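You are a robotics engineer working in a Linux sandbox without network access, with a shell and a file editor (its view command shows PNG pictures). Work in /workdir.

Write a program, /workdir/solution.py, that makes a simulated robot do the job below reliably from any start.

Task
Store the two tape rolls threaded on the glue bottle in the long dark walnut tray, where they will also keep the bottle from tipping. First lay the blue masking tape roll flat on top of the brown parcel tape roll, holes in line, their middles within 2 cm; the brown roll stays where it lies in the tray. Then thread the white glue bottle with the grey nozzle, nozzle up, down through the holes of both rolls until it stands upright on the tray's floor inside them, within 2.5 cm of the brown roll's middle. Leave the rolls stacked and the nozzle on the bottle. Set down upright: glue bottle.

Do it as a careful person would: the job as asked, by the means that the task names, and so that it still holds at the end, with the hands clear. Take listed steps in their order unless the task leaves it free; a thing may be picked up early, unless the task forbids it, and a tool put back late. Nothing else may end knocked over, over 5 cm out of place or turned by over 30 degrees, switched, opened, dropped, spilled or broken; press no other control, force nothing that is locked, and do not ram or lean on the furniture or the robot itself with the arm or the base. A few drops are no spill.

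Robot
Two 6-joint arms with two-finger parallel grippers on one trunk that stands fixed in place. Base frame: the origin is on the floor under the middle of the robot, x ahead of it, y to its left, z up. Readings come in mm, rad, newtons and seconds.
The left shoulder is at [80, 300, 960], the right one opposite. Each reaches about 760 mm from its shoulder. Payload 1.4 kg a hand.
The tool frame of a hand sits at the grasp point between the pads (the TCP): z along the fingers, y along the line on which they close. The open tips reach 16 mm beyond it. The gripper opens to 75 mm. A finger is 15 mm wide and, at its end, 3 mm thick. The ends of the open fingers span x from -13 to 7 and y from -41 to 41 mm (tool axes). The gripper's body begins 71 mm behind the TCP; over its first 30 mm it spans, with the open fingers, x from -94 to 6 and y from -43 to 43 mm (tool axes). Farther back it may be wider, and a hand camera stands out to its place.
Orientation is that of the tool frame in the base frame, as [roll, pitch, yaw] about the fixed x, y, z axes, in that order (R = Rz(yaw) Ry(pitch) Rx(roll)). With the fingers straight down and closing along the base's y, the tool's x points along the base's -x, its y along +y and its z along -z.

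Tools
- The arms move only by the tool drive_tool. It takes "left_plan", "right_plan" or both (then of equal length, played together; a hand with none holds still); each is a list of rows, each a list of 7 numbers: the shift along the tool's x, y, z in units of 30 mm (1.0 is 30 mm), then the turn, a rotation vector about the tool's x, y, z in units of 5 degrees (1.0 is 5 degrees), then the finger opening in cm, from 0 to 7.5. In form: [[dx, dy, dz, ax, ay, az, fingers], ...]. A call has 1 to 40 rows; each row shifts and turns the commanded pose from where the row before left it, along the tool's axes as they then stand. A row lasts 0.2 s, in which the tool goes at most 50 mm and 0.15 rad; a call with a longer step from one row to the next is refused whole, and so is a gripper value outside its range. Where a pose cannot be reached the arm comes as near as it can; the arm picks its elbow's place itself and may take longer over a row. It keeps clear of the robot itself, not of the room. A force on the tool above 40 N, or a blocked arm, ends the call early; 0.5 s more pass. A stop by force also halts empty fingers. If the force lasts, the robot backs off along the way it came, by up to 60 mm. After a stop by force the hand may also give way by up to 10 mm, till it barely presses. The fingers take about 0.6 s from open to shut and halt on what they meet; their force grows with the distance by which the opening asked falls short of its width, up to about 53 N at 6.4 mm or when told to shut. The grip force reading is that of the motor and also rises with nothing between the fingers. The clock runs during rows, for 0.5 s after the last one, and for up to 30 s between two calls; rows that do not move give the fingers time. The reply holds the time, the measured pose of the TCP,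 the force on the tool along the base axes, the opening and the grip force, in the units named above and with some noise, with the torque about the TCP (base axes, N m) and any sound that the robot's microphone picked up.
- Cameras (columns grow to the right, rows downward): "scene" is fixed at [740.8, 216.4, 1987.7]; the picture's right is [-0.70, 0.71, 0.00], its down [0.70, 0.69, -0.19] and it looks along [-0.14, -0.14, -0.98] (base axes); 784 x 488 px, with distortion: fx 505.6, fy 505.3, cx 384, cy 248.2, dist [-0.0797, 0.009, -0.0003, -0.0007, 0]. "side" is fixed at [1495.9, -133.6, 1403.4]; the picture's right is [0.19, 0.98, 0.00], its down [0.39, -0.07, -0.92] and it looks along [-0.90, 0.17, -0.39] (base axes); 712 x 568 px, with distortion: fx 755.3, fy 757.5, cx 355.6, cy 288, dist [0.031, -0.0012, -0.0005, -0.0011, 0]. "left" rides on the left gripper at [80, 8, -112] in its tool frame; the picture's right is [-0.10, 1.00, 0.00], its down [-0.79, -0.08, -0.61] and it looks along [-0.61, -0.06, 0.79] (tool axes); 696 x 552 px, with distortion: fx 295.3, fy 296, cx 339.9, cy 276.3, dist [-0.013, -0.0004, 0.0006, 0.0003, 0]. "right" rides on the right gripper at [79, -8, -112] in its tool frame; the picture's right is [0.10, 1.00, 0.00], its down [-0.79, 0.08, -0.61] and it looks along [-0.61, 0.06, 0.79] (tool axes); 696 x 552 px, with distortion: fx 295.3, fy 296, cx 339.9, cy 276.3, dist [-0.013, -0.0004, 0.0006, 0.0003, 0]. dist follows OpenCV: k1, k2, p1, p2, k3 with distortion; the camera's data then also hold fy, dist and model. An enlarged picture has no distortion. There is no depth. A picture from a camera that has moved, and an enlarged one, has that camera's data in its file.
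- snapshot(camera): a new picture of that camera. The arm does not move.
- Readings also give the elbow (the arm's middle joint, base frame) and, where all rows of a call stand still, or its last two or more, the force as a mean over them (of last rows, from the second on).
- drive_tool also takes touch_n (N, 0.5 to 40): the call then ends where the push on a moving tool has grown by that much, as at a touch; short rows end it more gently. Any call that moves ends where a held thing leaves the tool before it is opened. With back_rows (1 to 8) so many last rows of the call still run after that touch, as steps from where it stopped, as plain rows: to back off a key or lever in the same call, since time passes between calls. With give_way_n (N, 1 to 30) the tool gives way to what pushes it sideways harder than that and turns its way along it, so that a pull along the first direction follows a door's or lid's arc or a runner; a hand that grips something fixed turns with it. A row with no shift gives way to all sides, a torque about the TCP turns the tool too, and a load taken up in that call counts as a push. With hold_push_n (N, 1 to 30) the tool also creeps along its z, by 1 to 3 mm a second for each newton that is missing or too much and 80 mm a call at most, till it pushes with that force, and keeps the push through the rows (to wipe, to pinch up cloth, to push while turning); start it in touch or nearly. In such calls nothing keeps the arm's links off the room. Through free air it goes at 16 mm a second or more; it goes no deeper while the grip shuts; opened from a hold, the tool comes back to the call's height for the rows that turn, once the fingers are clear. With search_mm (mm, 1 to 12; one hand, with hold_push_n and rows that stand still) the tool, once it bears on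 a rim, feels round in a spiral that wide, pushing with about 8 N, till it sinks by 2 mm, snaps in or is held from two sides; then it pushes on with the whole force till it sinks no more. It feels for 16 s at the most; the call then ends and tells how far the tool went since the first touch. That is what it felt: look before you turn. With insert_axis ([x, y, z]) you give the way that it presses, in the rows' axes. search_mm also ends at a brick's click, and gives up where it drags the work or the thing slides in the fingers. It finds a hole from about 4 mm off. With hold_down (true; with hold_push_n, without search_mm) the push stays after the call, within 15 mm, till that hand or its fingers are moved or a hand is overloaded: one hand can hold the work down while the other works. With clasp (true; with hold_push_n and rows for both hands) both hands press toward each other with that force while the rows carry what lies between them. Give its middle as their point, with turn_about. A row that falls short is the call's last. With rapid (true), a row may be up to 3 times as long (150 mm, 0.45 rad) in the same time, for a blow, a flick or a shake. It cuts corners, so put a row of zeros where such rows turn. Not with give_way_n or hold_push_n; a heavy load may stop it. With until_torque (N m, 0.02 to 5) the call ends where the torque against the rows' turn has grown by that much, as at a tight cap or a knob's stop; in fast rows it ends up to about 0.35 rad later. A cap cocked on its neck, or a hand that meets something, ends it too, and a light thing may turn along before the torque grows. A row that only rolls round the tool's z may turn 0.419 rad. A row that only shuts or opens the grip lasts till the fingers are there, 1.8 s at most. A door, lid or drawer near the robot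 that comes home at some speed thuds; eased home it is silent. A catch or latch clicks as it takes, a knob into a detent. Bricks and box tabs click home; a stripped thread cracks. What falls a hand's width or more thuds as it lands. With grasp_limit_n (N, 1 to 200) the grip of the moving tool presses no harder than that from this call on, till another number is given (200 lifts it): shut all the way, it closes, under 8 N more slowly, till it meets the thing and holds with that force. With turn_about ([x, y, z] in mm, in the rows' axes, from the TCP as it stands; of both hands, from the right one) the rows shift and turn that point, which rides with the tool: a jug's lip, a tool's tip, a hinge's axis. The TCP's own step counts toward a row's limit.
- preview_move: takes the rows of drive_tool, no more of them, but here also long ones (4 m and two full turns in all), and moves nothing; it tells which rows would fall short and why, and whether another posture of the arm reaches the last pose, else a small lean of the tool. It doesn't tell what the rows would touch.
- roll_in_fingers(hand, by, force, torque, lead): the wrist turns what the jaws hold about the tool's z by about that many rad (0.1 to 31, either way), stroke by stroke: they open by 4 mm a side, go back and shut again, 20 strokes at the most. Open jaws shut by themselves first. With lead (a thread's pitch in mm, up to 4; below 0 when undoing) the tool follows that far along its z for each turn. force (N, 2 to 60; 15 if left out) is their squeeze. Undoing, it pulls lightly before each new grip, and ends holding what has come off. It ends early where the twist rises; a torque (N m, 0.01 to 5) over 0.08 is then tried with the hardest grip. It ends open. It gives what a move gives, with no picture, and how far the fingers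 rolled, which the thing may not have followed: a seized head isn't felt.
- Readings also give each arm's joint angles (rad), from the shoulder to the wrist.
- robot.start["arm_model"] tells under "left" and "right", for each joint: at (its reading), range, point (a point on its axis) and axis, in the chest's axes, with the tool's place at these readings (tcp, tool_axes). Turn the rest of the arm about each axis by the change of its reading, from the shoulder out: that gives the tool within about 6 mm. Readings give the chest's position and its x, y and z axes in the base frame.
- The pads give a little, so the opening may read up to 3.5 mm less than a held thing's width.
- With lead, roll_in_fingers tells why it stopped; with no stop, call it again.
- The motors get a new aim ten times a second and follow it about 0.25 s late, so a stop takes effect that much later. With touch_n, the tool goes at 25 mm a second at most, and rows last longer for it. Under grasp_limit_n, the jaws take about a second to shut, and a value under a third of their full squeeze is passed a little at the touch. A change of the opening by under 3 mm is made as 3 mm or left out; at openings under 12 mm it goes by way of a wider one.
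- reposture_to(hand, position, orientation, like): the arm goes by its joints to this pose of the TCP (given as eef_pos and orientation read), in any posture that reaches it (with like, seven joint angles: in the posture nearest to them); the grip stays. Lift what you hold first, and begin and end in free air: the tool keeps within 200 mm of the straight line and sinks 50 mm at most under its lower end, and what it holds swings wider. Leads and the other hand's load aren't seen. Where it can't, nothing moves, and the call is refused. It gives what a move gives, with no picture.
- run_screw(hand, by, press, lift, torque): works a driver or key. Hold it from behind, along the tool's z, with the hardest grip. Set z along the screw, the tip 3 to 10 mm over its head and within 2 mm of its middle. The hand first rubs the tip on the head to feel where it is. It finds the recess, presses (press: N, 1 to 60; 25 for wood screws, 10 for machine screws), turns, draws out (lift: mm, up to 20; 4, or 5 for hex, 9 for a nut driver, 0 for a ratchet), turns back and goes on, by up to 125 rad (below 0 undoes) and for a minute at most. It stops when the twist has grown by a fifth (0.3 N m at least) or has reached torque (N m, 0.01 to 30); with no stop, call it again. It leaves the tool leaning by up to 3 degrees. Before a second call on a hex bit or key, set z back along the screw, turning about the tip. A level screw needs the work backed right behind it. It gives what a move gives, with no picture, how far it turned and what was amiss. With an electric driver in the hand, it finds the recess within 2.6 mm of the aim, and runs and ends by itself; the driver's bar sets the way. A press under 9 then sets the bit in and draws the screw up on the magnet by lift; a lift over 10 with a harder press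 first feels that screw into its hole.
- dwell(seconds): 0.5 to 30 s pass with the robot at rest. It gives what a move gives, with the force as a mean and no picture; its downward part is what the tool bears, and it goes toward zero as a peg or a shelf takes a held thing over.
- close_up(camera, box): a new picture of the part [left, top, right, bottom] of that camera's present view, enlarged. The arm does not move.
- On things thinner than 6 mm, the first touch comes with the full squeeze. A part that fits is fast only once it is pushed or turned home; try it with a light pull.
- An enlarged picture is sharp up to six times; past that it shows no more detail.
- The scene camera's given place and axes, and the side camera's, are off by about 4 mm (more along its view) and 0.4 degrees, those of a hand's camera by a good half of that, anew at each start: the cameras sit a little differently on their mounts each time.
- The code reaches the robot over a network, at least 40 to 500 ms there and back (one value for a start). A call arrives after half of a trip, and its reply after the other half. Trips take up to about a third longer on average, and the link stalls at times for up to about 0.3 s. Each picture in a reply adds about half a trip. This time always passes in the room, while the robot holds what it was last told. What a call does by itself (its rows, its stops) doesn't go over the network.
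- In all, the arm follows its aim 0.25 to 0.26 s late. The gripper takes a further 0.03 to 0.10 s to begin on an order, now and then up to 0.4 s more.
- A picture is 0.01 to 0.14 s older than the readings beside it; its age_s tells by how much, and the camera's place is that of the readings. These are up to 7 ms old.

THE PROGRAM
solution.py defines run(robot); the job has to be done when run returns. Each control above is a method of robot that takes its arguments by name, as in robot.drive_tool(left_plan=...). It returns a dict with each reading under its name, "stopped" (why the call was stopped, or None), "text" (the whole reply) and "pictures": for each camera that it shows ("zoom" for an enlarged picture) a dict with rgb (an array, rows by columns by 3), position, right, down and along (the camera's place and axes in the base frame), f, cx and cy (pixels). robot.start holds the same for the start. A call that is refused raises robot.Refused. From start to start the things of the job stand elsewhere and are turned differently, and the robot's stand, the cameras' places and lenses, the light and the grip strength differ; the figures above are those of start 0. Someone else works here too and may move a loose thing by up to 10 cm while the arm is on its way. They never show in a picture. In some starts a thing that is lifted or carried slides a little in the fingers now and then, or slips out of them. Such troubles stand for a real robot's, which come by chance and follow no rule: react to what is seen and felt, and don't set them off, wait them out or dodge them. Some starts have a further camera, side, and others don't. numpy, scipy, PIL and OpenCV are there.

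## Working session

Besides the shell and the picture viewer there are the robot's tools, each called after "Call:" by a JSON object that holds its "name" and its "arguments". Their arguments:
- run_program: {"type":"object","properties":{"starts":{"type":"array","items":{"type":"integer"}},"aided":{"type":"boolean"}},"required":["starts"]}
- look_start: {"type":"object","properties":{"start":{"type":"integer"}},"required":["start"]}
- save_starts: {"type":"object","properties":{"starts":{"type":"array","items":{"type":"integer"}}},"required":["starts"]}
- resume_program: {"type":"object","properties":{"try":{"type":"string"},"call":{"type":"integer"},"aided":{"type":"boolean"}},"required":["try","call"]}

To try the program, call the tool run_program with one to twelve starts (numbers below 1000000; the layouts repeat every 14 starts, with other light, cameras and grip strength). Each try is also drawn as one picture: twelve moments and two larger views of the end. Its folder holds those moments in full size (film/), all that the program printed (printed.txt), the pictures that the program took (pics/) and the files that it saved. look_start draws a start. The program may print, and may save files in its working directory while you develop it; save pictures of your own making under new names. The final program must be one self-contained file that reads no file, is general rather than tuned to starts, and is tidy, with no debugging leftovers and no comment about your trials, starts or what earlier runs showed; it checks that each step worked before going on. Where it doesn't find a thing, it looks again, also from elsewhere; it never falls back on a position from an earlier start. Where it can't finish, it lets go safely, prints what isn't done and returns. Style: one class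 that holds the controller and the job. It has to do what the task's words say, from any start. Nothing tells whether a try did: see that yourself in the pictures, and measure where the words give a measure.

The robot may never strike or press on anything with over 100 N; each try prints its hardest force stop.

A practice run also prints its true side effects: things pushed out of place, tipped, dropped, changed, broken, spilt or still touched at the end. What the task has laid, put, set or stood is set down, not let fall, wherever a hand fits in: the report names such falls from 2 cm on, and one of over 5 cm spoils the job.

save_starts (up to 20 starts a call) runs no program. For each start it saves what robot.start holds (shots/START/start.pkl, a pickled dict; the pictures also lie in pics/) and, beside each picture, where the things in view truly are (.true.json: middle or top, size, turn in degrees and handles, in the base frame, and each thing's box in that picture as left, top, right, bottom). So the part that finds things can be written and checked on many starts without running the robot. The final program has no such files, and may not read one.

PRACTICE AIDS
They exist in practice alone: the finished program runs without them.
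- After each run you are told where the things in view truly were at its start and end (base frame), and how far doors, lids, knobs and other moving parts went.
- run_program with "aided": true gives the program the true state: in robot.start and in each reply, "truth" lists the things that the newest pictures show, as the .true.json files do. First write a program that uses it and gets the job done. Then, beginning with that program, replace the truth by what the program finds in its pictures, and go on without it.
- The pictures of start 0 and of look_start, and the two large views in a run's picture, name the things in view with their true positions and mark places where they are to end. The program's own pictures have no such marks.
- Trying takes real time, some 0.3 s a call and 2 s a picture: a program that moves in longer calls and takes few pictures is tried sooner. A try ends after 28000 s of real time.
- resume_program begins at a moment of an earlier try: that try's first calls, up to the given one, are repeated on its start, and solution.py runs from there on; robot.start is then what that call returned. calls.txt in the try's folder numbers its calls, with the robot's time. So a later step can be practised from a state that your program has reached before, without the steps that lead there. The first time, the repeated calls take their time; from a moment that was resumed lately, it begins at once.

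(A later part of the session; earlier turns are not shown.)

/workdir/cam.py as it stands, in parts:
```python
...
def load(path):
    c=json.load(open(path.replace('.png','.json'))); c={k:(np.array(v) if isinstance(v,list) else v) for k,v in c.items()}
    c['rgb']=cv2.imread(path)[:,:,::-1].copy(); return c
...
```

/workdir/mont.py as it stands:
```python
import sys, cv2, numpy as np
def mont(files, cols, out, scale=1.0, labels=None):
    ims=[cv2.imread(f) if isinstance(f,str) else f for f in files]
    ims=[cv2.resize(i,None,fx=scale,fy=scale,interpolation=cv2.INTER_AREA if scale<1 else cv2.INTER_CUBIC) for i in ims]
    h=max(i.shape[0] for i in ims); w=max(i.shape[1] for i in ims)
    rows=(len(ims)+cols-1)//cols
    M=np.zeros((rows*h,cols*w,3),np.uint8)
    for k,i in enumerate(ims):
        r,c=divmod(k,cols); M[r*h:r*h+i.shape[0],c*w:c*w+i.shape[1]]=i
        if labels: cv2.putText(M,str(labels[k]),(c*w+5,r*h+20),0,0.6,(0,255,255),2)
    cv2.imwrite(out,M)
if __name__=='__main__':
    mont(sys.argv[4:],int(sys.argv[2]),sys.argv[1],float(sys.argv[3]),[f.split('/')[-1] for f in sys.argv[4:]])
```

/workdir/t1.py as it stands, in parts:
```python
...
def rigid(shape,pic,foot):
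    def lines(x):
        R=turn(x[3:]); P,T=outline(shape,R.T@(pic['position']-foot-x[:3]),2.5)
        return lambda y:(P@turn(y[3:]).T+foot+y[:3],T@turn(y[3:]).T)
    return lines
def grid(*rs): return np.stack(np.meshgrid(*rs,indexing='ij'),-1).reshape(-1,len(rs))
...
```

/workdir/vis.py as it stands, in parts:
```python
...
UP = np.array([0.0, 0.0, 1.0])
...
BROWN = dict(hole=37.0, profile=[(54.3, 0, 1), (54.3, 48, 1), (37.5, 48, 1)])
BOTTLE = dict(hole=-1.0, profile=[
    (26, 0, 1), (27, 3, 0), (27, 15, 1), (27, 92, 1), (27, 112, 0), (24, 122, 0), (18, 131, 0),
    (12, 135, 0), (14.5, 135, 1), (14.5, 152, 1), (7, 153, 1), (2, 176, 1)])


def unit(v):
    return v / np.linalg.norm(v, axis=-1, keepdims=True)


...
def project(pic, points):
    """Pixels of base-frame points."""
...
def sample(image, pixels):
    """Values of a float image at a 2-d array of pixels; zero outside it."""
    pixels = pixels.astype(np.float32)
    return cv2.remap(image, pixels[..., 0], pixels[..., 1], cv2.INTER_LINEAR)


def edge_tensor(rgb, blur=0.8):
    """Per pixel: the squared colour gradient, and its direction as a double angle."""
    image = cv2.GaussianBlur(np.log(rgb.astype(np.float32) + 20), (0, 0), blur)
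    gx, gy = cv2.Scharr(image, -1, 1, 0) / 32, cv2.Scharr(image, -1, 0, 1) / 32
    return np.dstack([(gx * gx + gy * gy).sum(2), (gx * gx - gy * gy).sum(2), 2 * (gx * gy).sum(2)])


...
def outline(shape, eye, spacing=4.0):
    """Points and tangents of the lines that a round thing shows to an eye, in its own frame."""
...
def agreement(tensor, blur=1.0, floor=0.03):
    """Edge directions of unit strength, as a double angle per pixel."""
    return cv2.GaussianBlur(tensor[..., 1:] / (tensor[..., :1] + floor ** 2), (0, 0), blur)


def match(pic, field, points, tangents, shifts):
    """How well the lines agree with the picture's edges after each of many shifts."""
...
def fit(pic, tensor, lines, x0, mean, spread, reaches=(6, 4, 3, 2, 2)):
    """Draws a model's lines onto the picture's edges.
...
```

```bash
cd /workdir && python3 -c "
import json
for s in (0,3,7):
    T=json.load(open(f'shots/{s}/pics/000_scene.true.json'))
    for t in (T if isinstance(T,list) else T.get('things',T)):
        print(s,t)
" | cut -c1-330 | head -40; ls runs; ls pics | head
```

```text
0 {'name': 'masking tape', 'centre': [540.0, 316.0, 872.0], 'size': [112.0, 112.0, 25.0], 'yaw': 53.0, 'tilt': 0, 'foot_top_z': [860.0, 885.0], 'box': [453, 291, 507, 343]}
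0 {'name': 'parcel tape roll', 'centre': [658.0, 82.0, 890.0], 'size': [110.0, 107.0, 48.0], 'yaw': 0.0, 'tilt': 0, 'foot_top_z': [866.0, 914.0], 'box': [340, 253, 391, 305]}
0 {'name': 'glue bottle', 'centre': [623.0, -67.0, 934.0], 'size': [54.0, 54.0, 148.0], 'yaw': 106.0, 'tilt': 0, 'foot_top_z': [860.0, 1008.0], 'box': [313, 199, 343, 236]}
0 {'name': 'walnut tray', 'centre': [758.0, 82.0, 909.0], 'size': [490.0, 200.0, 97.0], 'yaw': 0.0, 'tilt': 0, 'foot_top_z': [860.0, 957.0], 'box': [209, 194, 447, 432]}
0 {'name': 'thin lath', 'centre': [564.0, -372.0, 866.0], 'size': [211.0, 13.0, 12.0], 'yaw': 5.0, 'tilt': 0, 'foot_top_z': [860.0, 872.0], 'box': [231, 89, 293, 153]}
0 {'name': 'fibreboard offcut', 'centre': [561.0, -250.0, 884.0], 'size': [183.0, 160.0, 4.0], 'yaw': 66.0, 'tilt': 0, 'foot_top_z': [882.0, 886.0], 'box': [253, 129, 335, 182]}
0 {'name': 'short plank', 'centre': [602.0, -188.0, 871.0], 'size': [275.0, 75.0, 22.0], 'yaw': 0.0, 'tilt': 0, 'foot_top_z': [860.0, 882.0], 'box': [246, 130, 356, 234]}
0 {'name': 'spruce slat', 'centre': [602.0, -420.0, 865.0], 'size': [200.0, 67.0, 11.0], 'yaw': 13.0, 'tilt': 0, 'foot_top_z': [860.0, 871.0], 'box': [214, 78, 272, 147]}
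0 {'name': 'stained rail', 'centre': [652.0, -328.0, 871.0], 'size': [385.0, 45.0, 22.0], 'yaw': 0.0, 'tilt': 0, 'foot_top_z': [860.0, 882.0], 'box': [184, 95, 311, 220]}
0 {'name': 'inner runner rail', 'centre': [645.0, -370.0, 892.0], 'moves': 'slides', 'axis': [-0.93, 0.36, 0.0], 'now': 0.0, 'shut_open': [0.0, 140.0], 'box': [227, 120, 274, 142]}
0 {'name': 'drawer runner', 'centre': [646.0, -370.0, 891.0], 'size': [210.0, 17.0, 10.0], 'yaw': -21.0, 'tilt': 0, 'foot_top_z': [886.0, 897.0], 'box': [226, 118, 277, 144]}
0 {'name': 'tapered strip', 'centre': [608.0, -480.0, 869.0], 'size': [290.0, 15.0, 18.0], 'yaw': 6.0, 'tilt': 0, 'foot_top_z': [860.0, 878.0], 'box': [203, 60, 261, 119]}
0 {'name': 'glue nozzle cap', 'centre': [623.0, -67.0, 1016.0], 'size': [29.0, 29.0, 41.0], 'yaw': 106.0, 'tilt': 0, 'foot_top_z': [995.0, 1036.0], 'box': [317, 199, 333, 215]}
0 {'name': 'clipped box side', 'centre': [763.0, -528.0, 902.0], 'size': [220.0, 485.0, 16.0], 'yaw': -3.0, 'tilt': 8, 'foot_top_z': [860.0, 945.0], 'box': [64, 37, 235, 228]}
3 {'name': 'masking tape', 'centre': [536.0, 264.0, 872.0], 'size': [112.0, 112.0, 25.0], 'yaw': -53.0, 'tilt': 0, 'foot_top_z': [860.0, 885.0], 'box': [318, 140, 378, 200]}
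3 {'name': 'parcel tape roll', 'centre': [658.0, 32.0, 890.0], 'size': [110.0, 107.0, 48.0], 'yaw': 0.0, 'tilt': 0, 'foot_top_z': [866.0, 914.0], 'box': [376, 261, 440, 326]}
3 {'name': 'glue bottle', 'centre': [678.0, -131.0, 934.0], 'size': [54.0, 54.0, 148.0], 'yaw': -98.0, 'tilt': 0, 'foot_top_z': [860.0, 1008.0], 'box': [398, 370, 433, 406]}
3 {'name': 'walnut tray', 'centre': [758.0, 32.0, 909.0], 'size': [490.0, 200.0, 97.0], 'yaw': 0.0, 'tilt': 0, 'foot_top_z': [860.0, 957.0], 'box': [317, 229, 615, 364]}
3 {'name': 'fibreboard offcut', 'centre': [561.0, -300.0, 884.0], 'size': [183.0, 160.0, 4.0], 'yaw': 66.0, 'tilt': 0, 'foot_top_z': [882.0, 886.0], 'box': [294, 419, 396, 509]}
3 {'name': 'thin lath', 'centre': [564.0, -422.0, 866.0], 'size': [211.0, 13.0, 12.0], 'yaw': 5.0, 'tilt': 0, 'foot_top_z': [860.0, 872.0]}
3 {'name': 'short plank', 'centre': [602.0, -238.0, 871.0], 'size': [275.0, 75.0, 22.0], 'yaw': 0.0, 'tilt': 0, 'foot_top_z': [860.0, 882.0], 'box': [285, 422, 448, 478]}
3 {'name': 'spruce slat', 'centre': [602.0, -470.0, 865.0], 'size': [200.0, 67.0, 11.0], 'yaw': 13.0, 'tilt': 0, 'foot_top_z': [860.0, 871.0]}
3 {'name': 'stained rail', 'centre': [652.0, -378.0, 871.0], 'size': [385.0, 45.0, 22.0], 'yaw': 0.0, 'tilt': 0, 'foot_top_z': [860.0, 882.0]}
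3 {'name': 'inner runner rail', 'centre': [645.0, -420.0, 892.0], 'moves': 'slides', 'axis': [-0.93, 0.36, 0.0], 'now': 0.0, 'shut_open': [0.0, 140.0]}
3 {'name': 'drawer runner', 'centre': [646.0, -420.0, 891.0], 'size': [210.0, 17.0, 10.0], 'yaw': -21.0, 'tilt': 0, 'foot_top_z': [886.0, 897.0]}
3 {'name': 'tapered strip', 'centre': [608.0, -530.0, 869.0], 'size': [290.0, 15.0, 18.0], 'yaw': 6.0, 'tilt': 0, 'foot_top_z': [860.0, 878.0]}
3 {'name': 'glue nozzle cap', 'centre': [678.0, -131.0, 1016.0], 'size': [29.0, 29.0, 41.0], 'yaw': -98.0, 'tilt': 0, 'foot_top_z': [995.0, 1036.0], 'box': [407, 377, 427, 397]}
3 {'name': 'squat block', 'centre': [735.0, -450.0, 873.0], 'size': [50.0, 40.0, 26.0], 'yaw': 90.0, 'tilt': 0, 'foot_top_z': [860.0, 886.0]}
3 {'name': 'pine block', 'centre': [810.0, -473.0, 883.0], 'size': [84.0, 45.0, 46.0], 'yaw': 0.0, 'tilt': 0, 'foot_top_z': [860.0, 906.0]}
7 {'name': 'masking tape', 'centre': [548.0, 234.0, 872.0], 'size': [112.0, 112.0, 25.0], 'yaw': 3.0, 'tilt': 0, 'foot_top_z': [860.0, 885.0], 'box': [240, 149, 303, 212]}
7 {'name': 'parcel tape roll', 'centre': [658.0, 32.0, 890.0], 'size': [110.0, 107.0, 48.0], 'yaw': 0.0, 'tilt': 0, 'foot_top_z': [866.0, 914.0], 'box': [354, 201, 416, 266]}
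7 {'name': 'glue bottle', 'centre': [805.0, -238.0, 934.0], 'size': [54.0, 54.0, 148.0], 'yaw': -79.0, 'tilt': 0, 'foot_top_z': [860.0, 1008.0], 'box': [522, 293, 569, 326]}
7 {'name': 'walnut tray', 'centre': [758.0, 32.0, 909.0], 'size': [490.0, 200.0, 97.0], 'yaw': 0.0, 'tilt': 0, 'foot_top_z': [860.0, 957.0], 'box': [282, 76, 581, 327]}
7 {'name': 'fibreboard offcut', 'centre': [561.0, -300.0, 884.0], 'size': [183.0, 160.0, 4.0], 'yaw': 66.0, 'tilt': 0, 'foot_top_z': [882.0, 886.0], 'box': [403, 374, 505, 462]}
7 {'name': 'thin lath', 'centre': [564.0, -422.0, 866.0], 'size': [211.0, 13.0, 12.0], 'yaw': 5.0, 'tilt': 0, 'foot_top_z': [860.0, 872.0], 'box': [442, 430, 534, 509]}
7 {'name': 'short plank', 'centre': [602.0, -238.0, 871.0], 'size': [275.0, 75.0, 22.0], 'yaw': 0.0, 'tilt': 0, 'foot_top_z': [860.0, 882.0], 'box': [371, 313, 522, 432]}
7 {'name': 'stained rail', 'centre': [652.0, -378.0, 871.0], 'size': [385.0, 45.0, 22.0], 'yaw': 0.0, 'tilt': 0, 'foot_top_z': [860.0, 882.0], 'box': [426, 350, 599, 500]}
7 {'name': 'spruce slat', 'centre': [602.0, -470.0, 865.0], 'size': [200.0, 67.0, 11.0], 'yaw': 13.0, 'tilt': 0, 'foot_top_z': [860.0, 871.0], 'box': [474, 439, 556, 508]}
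7 {'name': 'inner runner rail', 'centre': [645.0, -420.0, 892.0], 'moves': 'slides', 'axis': [-0.93, 0.36, 0.0], 'now': 0.0, 'shut_open': [0.0, 140.0], 'box': [473, 443, 539, 465]}
7 {'name': 'drawer runner', 'centre': [646.0, -420.0, 891.0], 'size': [210.0, 17.0, 10.0], 'yaw': -21.0, 'tilt': 0, 'foot_top_z': [886.0, 897.0], 'box': [469, 440, 541, 469]}
002_start0
003_start7
004_start3
005_start0
005_start11
005_start2
005_start8
```

```bash
cd /workdir && python3 -c "
import pickle,cv2
from mont import mont
ims=[]
for r in (0,8):
    log,_=pickle.load(open(f'runs/005_start{r}/log.pkl','rb'))
    for k in (13,14,16):
        ims.append(log[k]['cam']['rgb'][:,:,::-1].copy())
mont(ims,3,'view/a.png',0.8)
"
```

```text
(no output)
```

View /workdir/view/a.png

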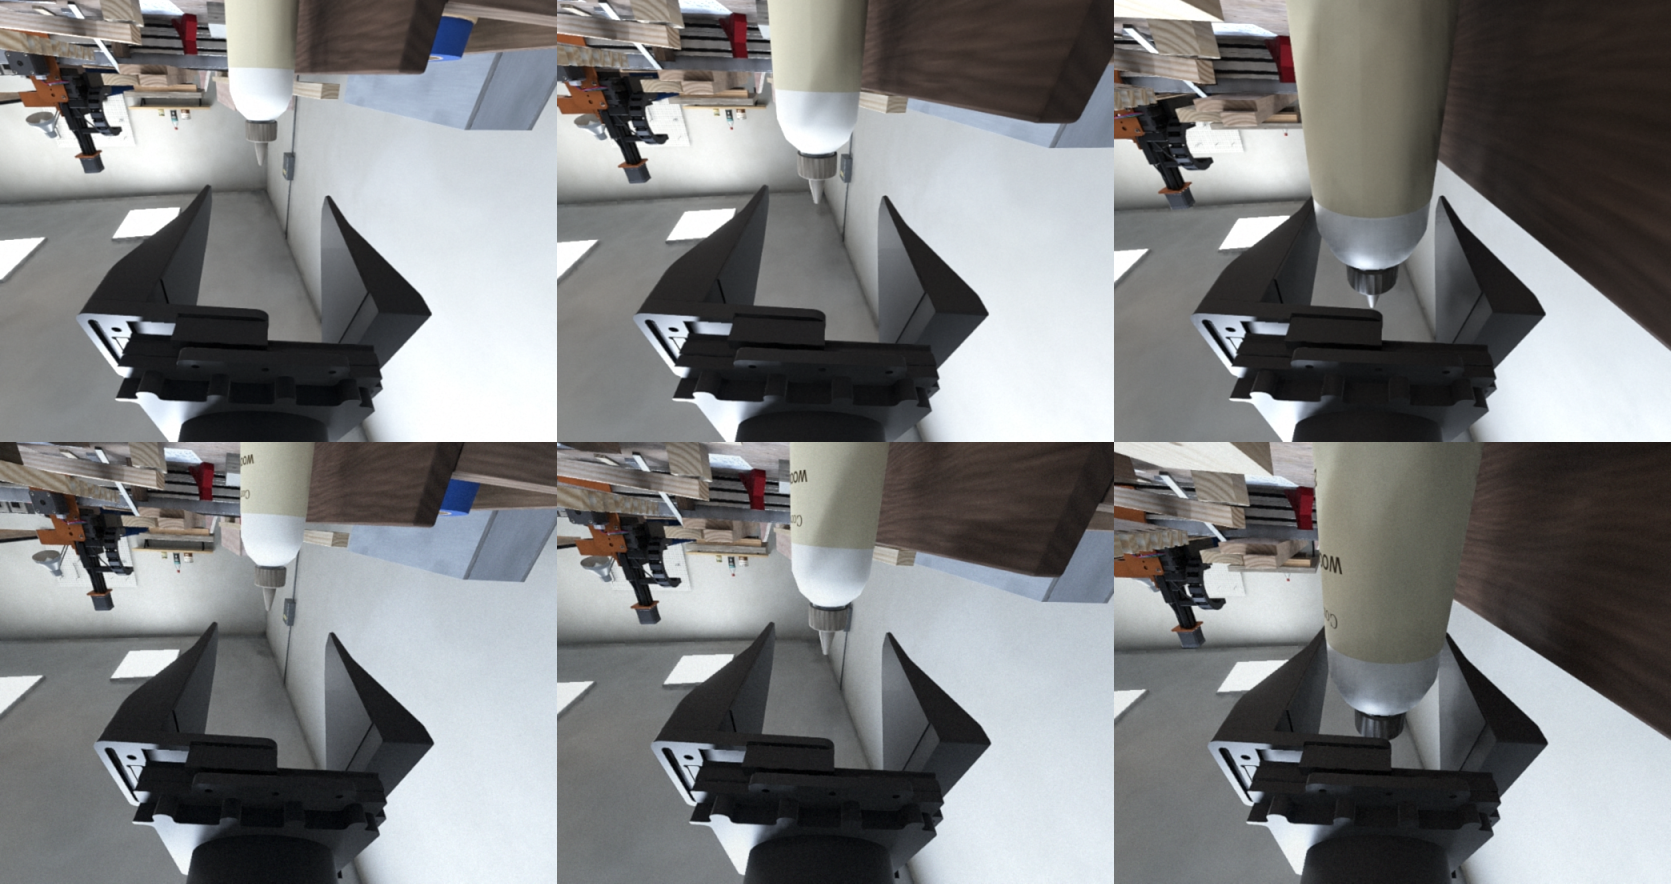

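```bash
cd /workdir && python3 -c "
import pickle
for s in range(20):
    S=pickle.load(open(f'shots/{s}/start.pkl','rb'))
    import json,os
    f=f'shots/{s}/pics/000_side.true.json'
    b=None
    if os.path.exists(f):
        T=json.load(open(f)); b=[(t['centre'],t.get('box')) for t in T if t['name']=='glue bottle']
    print(s,list(S['pictures']),S['pictures'].get('side',{}).get('position'),b)
"
cat > solution.py <<'E'
import numpy as np,pickle
def run(robot):
    T={t['name']:t for t in robot.start['truth']}
    out=[]
    for cam in ('side','scene'):
        c=robot.start['pictures'].get(cam)
        if c is None: continue
        for name,dz,w0 in (('glue bottle',14,105),):
            d=np.array(T[name]['centre'])+[0,0,dz]-c['position']; z=d@c['along']
            u=c['cx']+c['f']*(d@c['right'])/z; v=c['cy']+c['f']*(d@c['down'])/z; w=c['f']*w0/z
            r=robot.close_up(camera=cam,box=[u-w*1.2,v-w,u+w*1.2,v+w]); out.append(r['pictures']['zoom'])
    pickle.dump((T,out),open('z.pkl','wb'))
E
```

```text
Traceback (most recent call last):
  File "<string>", line 9, in <module>
    T=json.load(open(f)); b=[(t['centre'],t.get('box')) for t in T if t['name']=='glue bottle']
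                                                                      ~^^^^^^^^
TypeError: string indices must be integers, not 'str'
```

```bash
cd /workdir && python3 -c "
import pickle
for s in range(20):
    S=pickle.load(open(f'shots/{s}/start.pkl','rb'))
    import json,os
    f=f'shots/{s}/pics/000_side.true.json'
    b=None
    if os.path.exists(f):
        T=json.load(open(f))['things']; b=[(t['centre'],t.get('box')) for t in T if t['name']=='glue bottle']
    print(s,list(S['pictures']),S['pictures'].get('side',{}).get('position'),b)
"
```

```text
0 ['scene', 'right', 'left', 'side'] [1495.9 -133.6 1403.4] [([623.0, -67.0, 934.0], [258, 318, 303, 419])]
1 ['scene', 'right', 'left', 'side'] [1457.1 -362.5 1257.9] [([642.0, -124.0, 934.0], [227, 363, 274, 475])]
2 ['scene', 'right', 'left', 'side'] [1537.9 -840.3 1455.6] [([619.0, -113.0, 934.0], [278, 360, 312, 419])]
3 ['scene', 'right', 'left', 'side'] [1482.6  -60.2 1412.4] [([678.0, -131.0, 934.0], [243, 316, 288, 415])]
4 ['scene', 'right', 'left', 'side'] [1475.  -302.1 1377.5] [([616.0, -72.0, 934.0], [248, 339, 291, 439])]
5 ['scene', 'right', 'left', 'side'] [1496.7   39.3 1243.3] [([664.0, -134.0, 934.0], [219, 331, 267, 442])]
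6 ['scene', 'right', 'left', 'side'] [1429.7 -324.6 1430. ] [([699.0, -131.0, 934.0], [237, 365, 289, 476])]
7 ['scene', 'right', 'left', 'side'] [1470.1 -153.2 1391.5] [([805.0, -238.0, 934.0], [138, 391, 201, 513])]
8 ['scene', 'right', 'left', 'side'] [1232.1 -673.3 1323.9] [([600.0, -134.0, 934.0], [244, 367, 286, 465])]
9 ['scene', 'right', 'left', 'side'] [1326.7 -575.7 1273.2] [([614.0, -128.0, 934.0], [178, 390, 229, 509])]
10 ['scene', 'right', 'left', 'side'] [1666.5 -715.1 1372.6] [([655.0, -86.0, 934.0], [289, 358, 322, 439])]
11 ['scene', 'right', 'left', 'side'] [1465.7 -390.5 1231.6] [([690.0, -137.0, 934.0], [228, 378, 277, 497])]
12 ['scene', 'right', 'left', 'side'] [1668.5 -691.4 1456.4] [([625.0, -65.0, 934.0], [294, 352, 327, 430])]
13 ['scene', 'right', 'left', 'side'] [1298.4 -549.2 1317.1] [([655.0, -118.0, 934.0], [260, 379, 304, 483])]
14 ['scene', 'right', 'left', 'side'] [1114.2 -677.3 1417.7] [([623.0, -67.0, 934.0], [292, 356, 330, 445])]
15 ['scene', 'right', 'left', 'side'] [1451.6 -253.4 1413. ] [([642.0, -124.0, 934.0], [221, 332, 270, 438])]
16 ['scene', 'right', 'left', 'side'] [1518.4 -121.2 1409.8] [([619.0, -113.0, 934.0], [253, 310, 297, 408])]
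17 ['scene', 'right', 'left', 'side'] [1473.  -213.1 1355.4] [([678.0, -131.0, 934.0], [224, 348, 275, 461])]
18 ['scene', 'right', 'left', 'side'] [1250.4 -621.  1369.8] [([616.0, -72.0, 934.0], [271, 358, 310, 449])]
19 ['scene', 'right', 'left', 'side'] [1482.7  -11.  1310.8] [([664.0, -134.0, 934.0], [240, 320, 285, 423])]
```

Call:
{"name": "run_program", "arguments": {"starts": [7,9,11], "aided": true}}

```text
start 7: the program ran to its end; ended at 0 s after 2 calls; force stops 0; side effects: none; picture: runs/006_start7/film.png
truly, at the start (base frame, mm): masking tape middle [548.0, 234.0, 872.0], turned 3.0 degrees; parcel tape roll middle [658.0, 32.0, 890.0], turned 0.0 degrees; glue bottle middle [805.0, -238.0, 934.0], turned -79.0 degrees; walnut tray middle [758.0, 32.0, 909.0], turned 0.0 degrees; fibreboard offcut middle [561.0, -300.0, 884.0], turned 66.0 degrees; thin lath middle [564.0, -422.0, 866.0], turned 5.0 degrees; short plank middle [602.0, -238.0, 871.0], turned 0.0 degrees; stained rail middle [652.0, -378.0, 871.0], turned 0.0 degrees; spruce slat middle [602.0, -470.0, 865.0], turned 13.0 degrees; inner runner rail middle [645.0, -420.0, 892.0], slid to 0.0 (shut 0.0, open 140.0); drawer runner middle [646.0, -420.0, 891.0], turned -21.0 degrees; tapered strip middle [608.0, -530.0, 869.0], turned 6.0 degrees; squat block middle [735.0, -450.0, 873.0], turned 90.0 degrees; glue nozzle cap middle [805.0, -238.0, 1016.0], turned -79.0 degrees; pine block middle [810.0, -473.0, 883.0], turned 0.0 degrees
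truly, at the end (base frame, mm): masking tape middle [548.0, 234.0, 872.0], turned 3.0 degrees; parcel tape roll middle [658.0, 32.0, 890.0], turned 0.0 degrees; glue bottle middle [805.0, -238.0, 934.0], turned -79.0 degrees; walnut tray middle [758.0, 32.0, 909.0], turned 0.0 degrees; fibreboard offcut middle [561.0, -300.0, 884.0], turned 66.0 degrees; thin lath middle [564.0, -422.0, 866.0], turned 5.0 degrees; short plank middle [602.0, -238.0, 871.0], turned 0.0 degrees; stained rail middle [652.0, -378.0, 871.0], turned 0.0 degrees; spruce slat middle [602.0, -470.0, 865.0], turned 13.0 degrees; inner runner rail middle [645.0, -420.0, 892.0], slid to 0.0 (shut 0.0, open 140.0); drawer runner middle [646.0, -420.0, 891.0], turned -21.0 degrees; tapered strip middle [608.0, -530.0, 869.0], turned 6.0 degrees; squat block middle [735.0, -450.0, 873.0], turned 90.0 degrees; glue nozzle cap middle [805.0, -238.0, 1016.0], turned -79.0 degrees; pine block middle [810.0, -473.0, 883.0], turned 0.0 degrees
truly, parts that move: inner runner rail slides from 0 (shut) to 140 (open) mm: 0 at the start, 0 to 0 on the way, 0 at the end

start 9: the program ran to its end; ended at 0 s after 2 calls; force stops 0; side effects: none; picture: runs/006_start9/film.png
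truly, at the start (base frame, mm): masking tape middle [568.0, 278.0, 872.0], turned -104.0 degrees; parcel tape roll middle [658.0, 32.0, 890.0], turned 0.0 degrees; glue bottle middle [614.0, -128.0, 934.0], turned -107.0 degrees; walnut tray middle [758.0, 32.0, 909.0], turned 0.0 degrees; fibreboard offcut middle [561.0, -300.0, 884.0], turned 66.0 degrees; thin lath middle [564.0, -422.0, 866.0], turned 5.0 degrees; short plank middle [602.0, -238.0, 871.0], turned 0.0 degrees; spruce slat middle [602.0, -470.0, 865.0], turned 13.0 degrees; stained rail middle [652.0, -378.0, 871.0], turned 0.0 degrees; inner runner rail middle [645.0, -420.0, 892.0], slid to 0.0 (shut 0.0, open 140.0); drawer runner middle [646.0, -420.0, 891.0], turned -21.0 degrees; glue nozzle cap middle [614.0, -128.0, 1016.0], turned -107.0 degrees; tapered strip middle [608.0, -530.0, 869.0], turned 6.0 degrees; squat block middle [735.0, -450.0, 873.0], turned 90.0 degrees
truly, at the end (base frame, mm): masking tape middle [568.0, 278.0, 872.0], turned -104.0 degrees; parcel tape roll middle [658.0, 32.0, 890.0], turned 0.0 degrees; glue bottle middle [614.0, -128.0, 934.0], turned -107.0 degrees; walnut tray middle [758.0, 32.0, 909.0], turned 0.0 degrees; fibreboard offcut middle [561.0, -300.0, 884.0], turned 66.0 degrees; thin lath middle [564.0, -422.0, 866.0], turned 5.0 degrees; short plank middle [602.0, -238.0, 871.0], turned 0.0 degrees; spruce slat middle [602.0, -470.0, 865.0], turned 13.0 degrees; stained rail middle [652.0, -378.0, 871.0], turned 0.0 degrees; inner runner rail middle [645.0, -420.0, 892.0], slid to 0.0 (shut 0.0, open 140.0); drawer runner middle [646.0, -420.0, 891.0], turned -21.0 degrees; glue nozzle cap middle [614.0, -128.0, 1016.0], turned -107.0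 degrees; tapered strip middle [608.0, -530.0, 869.0], turned 6.0 degrees; squat block middle [735.0, -450.0, 873.0], turned 90.0 degrees
truly, parts that move: inner runner rail slides from 0 (shut) to 140 (open) mm: 0 at the start, 0 to 0 on the way, 0 at the end

start 11: the program ran to its end; ended at 0 s after 2 calls; force stops 0; side effects: none; picture: runs/006_start11/film.png
truly, at the start (base frame, mm): masking tape middle [579.0, 264.0, 872.0], turned 150.0 degrees; parcel tape roll middle [658.0, 32.0, 890.0], turned 0.0 degrees; glue bottle middle [690.0, -137.0, 934.0], turned 70.0 degrees; walnut tray middle [758.0, 32.0, 909.0], turned 0.0 degrees; fibreboard offcut middle [561.0, -300.0, 884.0], turned 66.0 degrees; thin lath middle [564.0, -422.0, 866.0], turned 5.0 degrees; short plank middle [602.0, -238.0, 871.0], turned 0.0 degrees; stained rail middle [652.0, -378.0, 871.0], turned 0.0 degrees; spruce slat middle [602.0, -470.0, 865.0], turned 13.0 degrees; inner runner rail middle [645.0, -420.0, 892.0], slid to 0.0 (shut 0.0, open 140.0); drawer runner middle [646.0, -420.0, 891.0], turned -21.0 degrees; tapered strip middle [608.0, -530.0, 869.0], turned 6.0 degrees; glue nozzle cap middle [690.0, -137.0, 1016.0], turned 70.0 degrees; squat block middle [735.0, -450.0, 873.0], turned 90.0 degrees; pine block middle [810.0, -473.0, 883.0], turned 0.0 degrees
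truly, at the end (base frame, mm): masking tape middle [579.0, 264.0, 872.0], turned 150.0 degrees; parcel tape roll middle [658.0, 32.0, 890.0], turned 0.0 degrees; glue bottle middle [690.0, -137.0, 934.0], turned 70.0 degrees; walnut tray middle [758.0, 32.0, 909.0], turned 0.0 degrees; fibreboard offcut middle [561.0, -300.0, 884.0], turned 66.0 degrees; thin lath middle [564.0, -422.0, 866.0], turned 5.0 degrees; short plank middle [602.0, -238.0, 871.0], turned 0.0 degrees; stained rail middle [652.0, -378.0, 871.0], turned 0.0 degrees; spruce slat middle [602.0, -470.0, 865.0], turned 13.0 degrees; inner runner rail middle [645.0, -420.0, 892.0], slid to 0.0 (shut 0.0, open 140.0); drawer runner middle [646.0, -420.0, 891.0], turned -21.0 degrees; tapered strip middle [608.0, -530.0, 869.0], turned 6.0 degrees; glue nozzle cap middle [690.0, -137.0, 1016.0], turned 70.0 degrees; squat block middle [735.0, -450.0, 873.0], turned 90.0 degrees; pine block middle [810.0, -473.0, 883.0], turned 0.0 degrees
truly, parts that move: inner runner rail slides from 0 (shut) to 140 (open) mm: 0 at the start, 0 to 0 on the way, 0 at the end
```

```bash
cd /workdir && cat > c1.py <<'E'
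from vis import *
import pickle
from mont import mont
ims=[]
for r in (7,9,11):
    T,out=pickle.load(open(f'runs/006_start{r}/z.pkl','rb'))
    pic=out[0]; foot=np.array(T['glue bottle']['centre'])-74*UP
    # rectify on the plane through the axis that faces the camera
    d=pic['position']-foot; d[2]=0; d=unit(d); s=np.cross(UP,d)
    u=np.arange(-50,50,.2); z=np.arange(195,-25,-.2)
    G=foot+u[None,:,None]*s+z[:,None,None]*UP
    im=sample(pic['rgb'],project(pic,G))[:,:,::-1].copy()
    for zz in range(0,190,10):
        y=int((195-zz)*5); cv2.line(im,(0,y),(30,y),(0,255,255),1); cv2.putText(im,str(zz),(32,y+4),0,.45,(0,255,255),1)
    print(pic['rgb'].shape,np.degrees(np.arctan2(pic['position'][2]-960,np.linalg.norm((pic['position']-foot)[:2]))))
    ims.append(im)
mont(ims,3,'view/a.png',1)
E
python3 c1.py
```

```text
(571, 712, 3) 32.76390500537333
(571, 712, 3) 20.41152700177818
(571, 712, 3) 18.408162723350905
```

View /workdir/view/a.png

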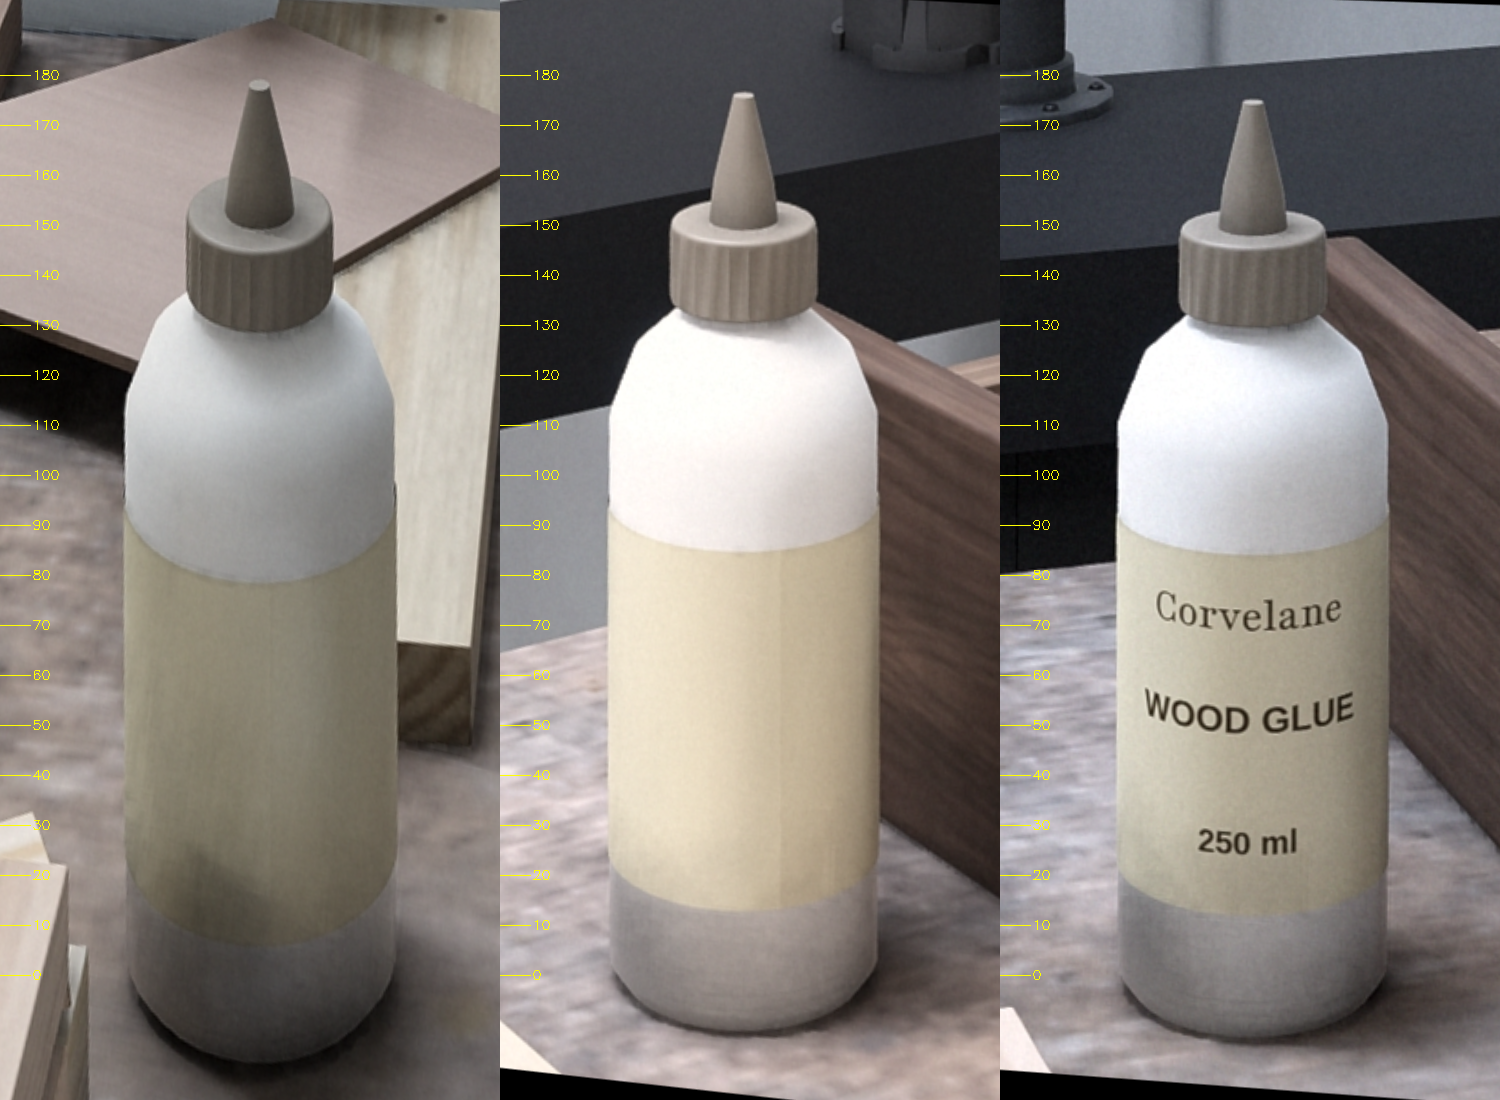

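```bash
cd /workdir && cat > c2.py <<'E'
from t1 import *
prof=np.array([(24,0,1),(27,3,0),(27,25.7,1),(27,95.3,1),(27,111,0),(22,125.5,0),(12.5,133.5,0),(12.5,135,0),(14.6,135,1),(14.6,151.5,1),(6.8,152.3,1),(6.5,156,0),(2.1,176,1)])
ims=[]
for r in (7,9,11):
    T,out=pickle.load(open(f'runs/006_start{r}/z.pkl','rb'))
    for pic in out:
        foot=np.array(T['glue bottle']['centre'])-74*UP
        shape=dict(hole=-1,profile=prof)
        ten=edge_tensor(pic['rgb'],1.2); P,Tn=outline(shape,pic['position']-foot,3)
        a=np.arange(-20,20.1,.5); S=grid(a,a,[0.]); sc=match(pic,agreement(ten),P+foot,Tn,S); b=S[sc.argmax()]
        x0=np.r_[b,0,0,0]; L=rigid(shape,pic,foot)
        x,inf,found=fit(pic,ten,L,x0,x0,np.diag(np.array([10,10,3,.01,.01,.001])**2))
        print(r,sc.max(),x[:3],np.degrees(x[3:]),found.mean())
        im=cv2.resize(pic['rgb'][:,:,::-1],None,fx=1.6,fy=1.6,interpolation=cv2.INTER_CUBIC)
        for p in project(pic,L(x)(x)[0])*1.6+.3: cv2.circle(im,tuple((p*8).astype(int)),8,(0,0,255),-1,cv2.LINE_AA,3)
        if pic is out[0]: ims.append(im[:,330:810])
mont(ims,3,'view/a.png',1)
E
python3 c2.py
```

```text
7 0.6199919085252252 [-2.7  1.7  0.2] [ 0.1  0.2 -0. ] 0.6548387096774193
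7 0.7281071832542664 [-1.2 -1.   0.6] [-0.1  0.   0. ] 0.7738095238095238
9 0.6748593078164319 [ 0.4 -1.8  0.4] [-0.1 -0.1 -0. ] 0.7454545454545455
9 0.652314226485446 [7.  0.9 0.7] [ 0.1 -0.3 -0. ] 0.7808764940239044
11 0.6431643297551909 [ 5.4 -1.3  0.1] [-0.  -0.1  0. ] 0.7439024390243902
11 0.6441629417848712 [ 5.1  2.6 -0.5] [-0.  -0.1  0. ] 0.7175572519083969
```

View /workdir/view/a.png

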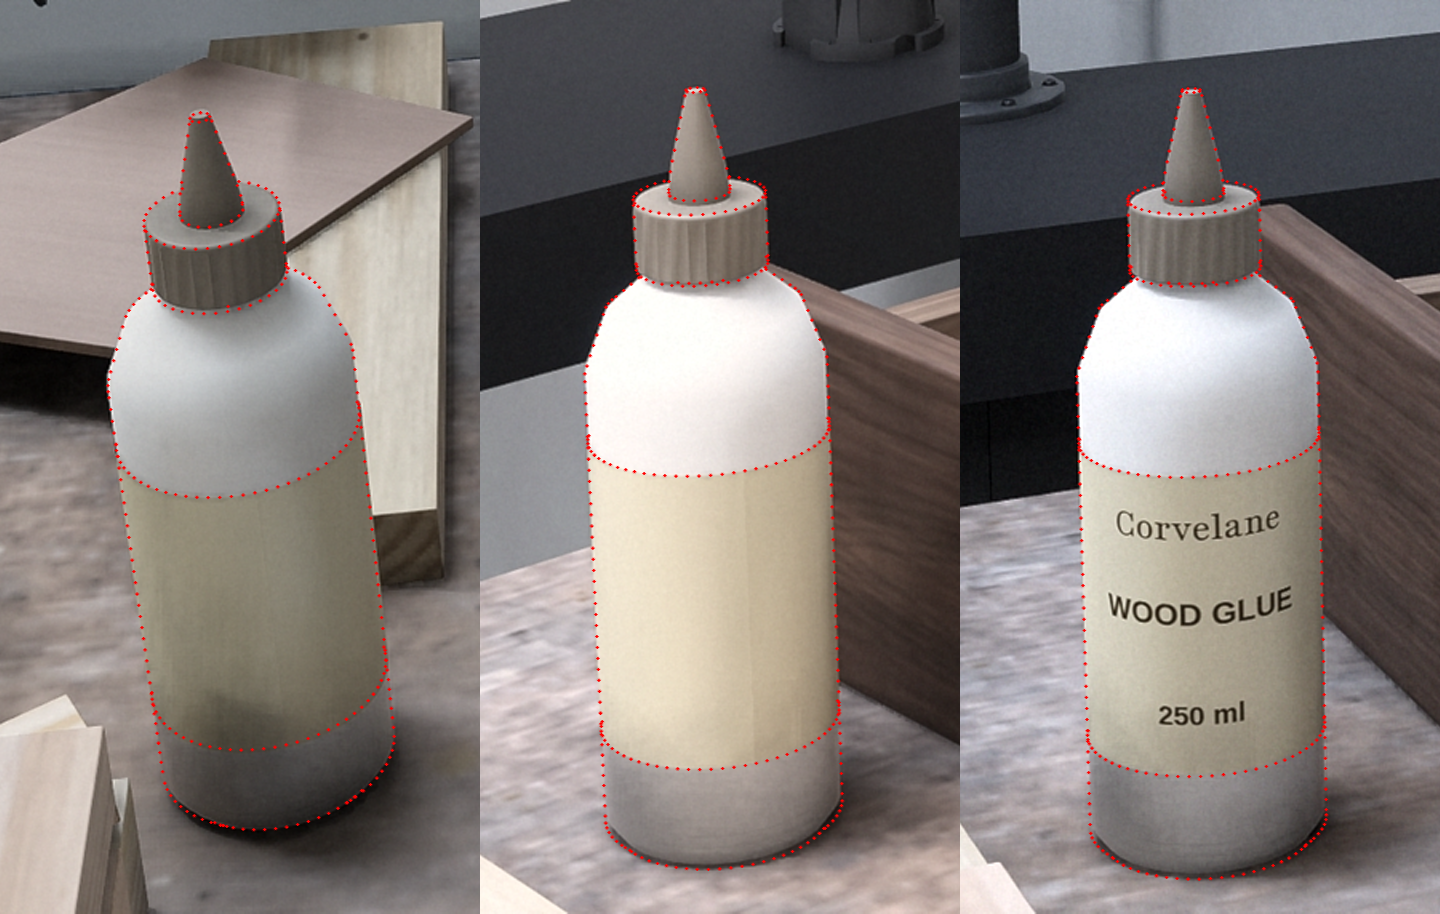

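```bash
cd /workdir && python3 - <<'E'
import re
s=open('vis.py').read()
a=s.index('BOTTLE = '); b=s.index('def unit')
s=s[:a]+'''BOTTLE = dict(hole=-1.0, profile=[
    (23.5, 0.3, 1), (27, 3.5, 0), (27, 25.7, 1), (27, 95.3, 1), (27, 111, 0), (22, 125.5, 0), (12.5, 133.5, 0),
    (12.5, 135, 0), (14.5, 135, 1), (14.5, 151, 1), (6.8, 151.8, 1), (6.5, 156, 0), (2.1, 176, 1)])


'''+s[b:]
open('vis.py','w').write(s)
E
python3 t2.py | awk '$2>=13'
```

```text
 0 13 hover   -9.1   5.2  17.3 |  4.7  -3.5   2.1 sc 0.47 f 0.76 [1.8 5.  2.1] [0.4 1.3 2.7]
 0 14 hover2 -11.3   6.7  18.7 |  4.3  -3.3   1.1 sc 0.61 f 0.87 [1.  2.9 0.6] [0.3 0.9 3.2]
 0 15 hover3 -10.3   3.5  17.7 |  3.9  -2.6  -0.5 sc 0.59 f 0.65 [0.8 1.1 0.6] [0.4 0.6 3.4]
 0 16 at     -11.5   4.3  18.8 |  4.3  -3.8  -0.6 sc 0.71 f 0.86 [0.7 1.  0.4] [0.2 0.4 3.4]
 0 26 up     -10.2   4.6  13.1 |  2.6   3.8  -0.5 sc 0.45 f 0.44 [3.4 1.5 0.8] [0.8 2.2 3.4]
 0 27 away    -4.3   8.5  13.5 |  3.7  -2.3   3.1 sc 0.51 f 0.63 [4.4 4.9 3.5] [1.3 2.  2.8]
 8 13 hover   -6.8   0.9  14.8 |  2.5  -2.6   0.6 sc 0.49 f 0.81 [1.8 5.  2. ] [0.4 1.2 2.7]
 8 14 hover2  -7.6   0.1  15.0 |  2.4  -2.1   0.2 sc 0.53 f 0.84 [1.1 2.7 0.5] [0.3 0.9 3.2]
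 8 15 hover3  -9.5   0.9  15.2 |  2.6  -2.6  -0.2 sc 0.63 f 0.78 [0.6 1.1 0.4] [0.2 0.5 3.4]
 8 16 at      -9.8   0.8  15.7 |  2.5  -2.9  -0.2 sc 0.53 f 0.74 [0.6 1.1 0.5] [0.2 0.4 3.4]
 8 26 up      -8.0   0.3  12.0 |  1.5   0.6  -0.2 sc 0.57 f 0.60 [1.9 1.3 0.7] [0.9 1.5 3.4]
 8 27 away    -3.9   2.9  12.7 |  2.3  -2.4   1.4 sc 0.55 f 0.77 [4.9 5.2 3.9] [1.7 2.1 2.8]
 2 13 hover   -3.3  -0.6  -4.6 |  2.2   1.3  -0.0 sc 0.52 f 0.84 [1.7 4.9 1.5] [0.3 0.9 2.7]
 2 14 hover2  -4.6   0.7  -5.1 |  2.2   0.9   0.2 sc 0.63 f 0.92 [0.9 2.6 0.5] [0.2 0.6 3.3]
 2 15 hover3  -5.8   4.0  -4.1 |  2.5   0.4  -0.5 sc 0.60 f 0.82 [0.7 1.4 0.4] [0.2 0.4 3.4]
 2 16 at      -5.0   2.9  -3.6 |  2.5   0.5  -0.4 sc 0.60 f 0.83 [0.5 1.6 0.3] [0.2 0.4 3.4]
 2 26 up      -4.8   0.7  -7.9 |  2.0   1.9  -0.2 sc 0.64 f 0.76 [0.6 1.  0.4] [0.4 0.6 3.4]
 2 27 away    -0.3  -1.2  -4.3 |  1.3   2.9  -0.3 sc 0.58 f 0.76 [4.4 4.8 3.2] [1.  1.7 2.7]
11 13 hover    9.2  -2.7  -3.2 | -4.3   0.7  -1.3 sc 0.53 f 0.84 [1.6 4.5 1.3] [0.3 0.9 2.8]
11 14 hover2   8.5  -2.0  -3.0 | -4.2   0.5  -0.4 sc 0.65 f 0.89 [0.9 1.9 0.4] [0.2 0.6 3.3]
11 15 hover3   8.8  -0.9  -0.7 | -3.1  -0.6   0.2 sc 0.57 f 0.74 [0.5 2.1 0.6] [0.3 0.4 3.3]
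11 16 at       9.0  -2.0  -1.6 | -2.8  -1.3   0.3 sc 0.41 f 0.57 [0.3 2.2 0.6] [0.5 0.7 3.3]
11 26 up      10.8  -2.2  -5.9 | -4.1  -0.5   0.5 sc 0.60 f 0.73 [0.6 1.7 0.5] [0.4 0.6 3.4]
11 27 away     5.9  -3.6  -7.3 | -3.6  -1.3  -1.8 sc 0.54 f 0.83 [3.8 4.5 2.8] [1.  1.6 2.8]
```

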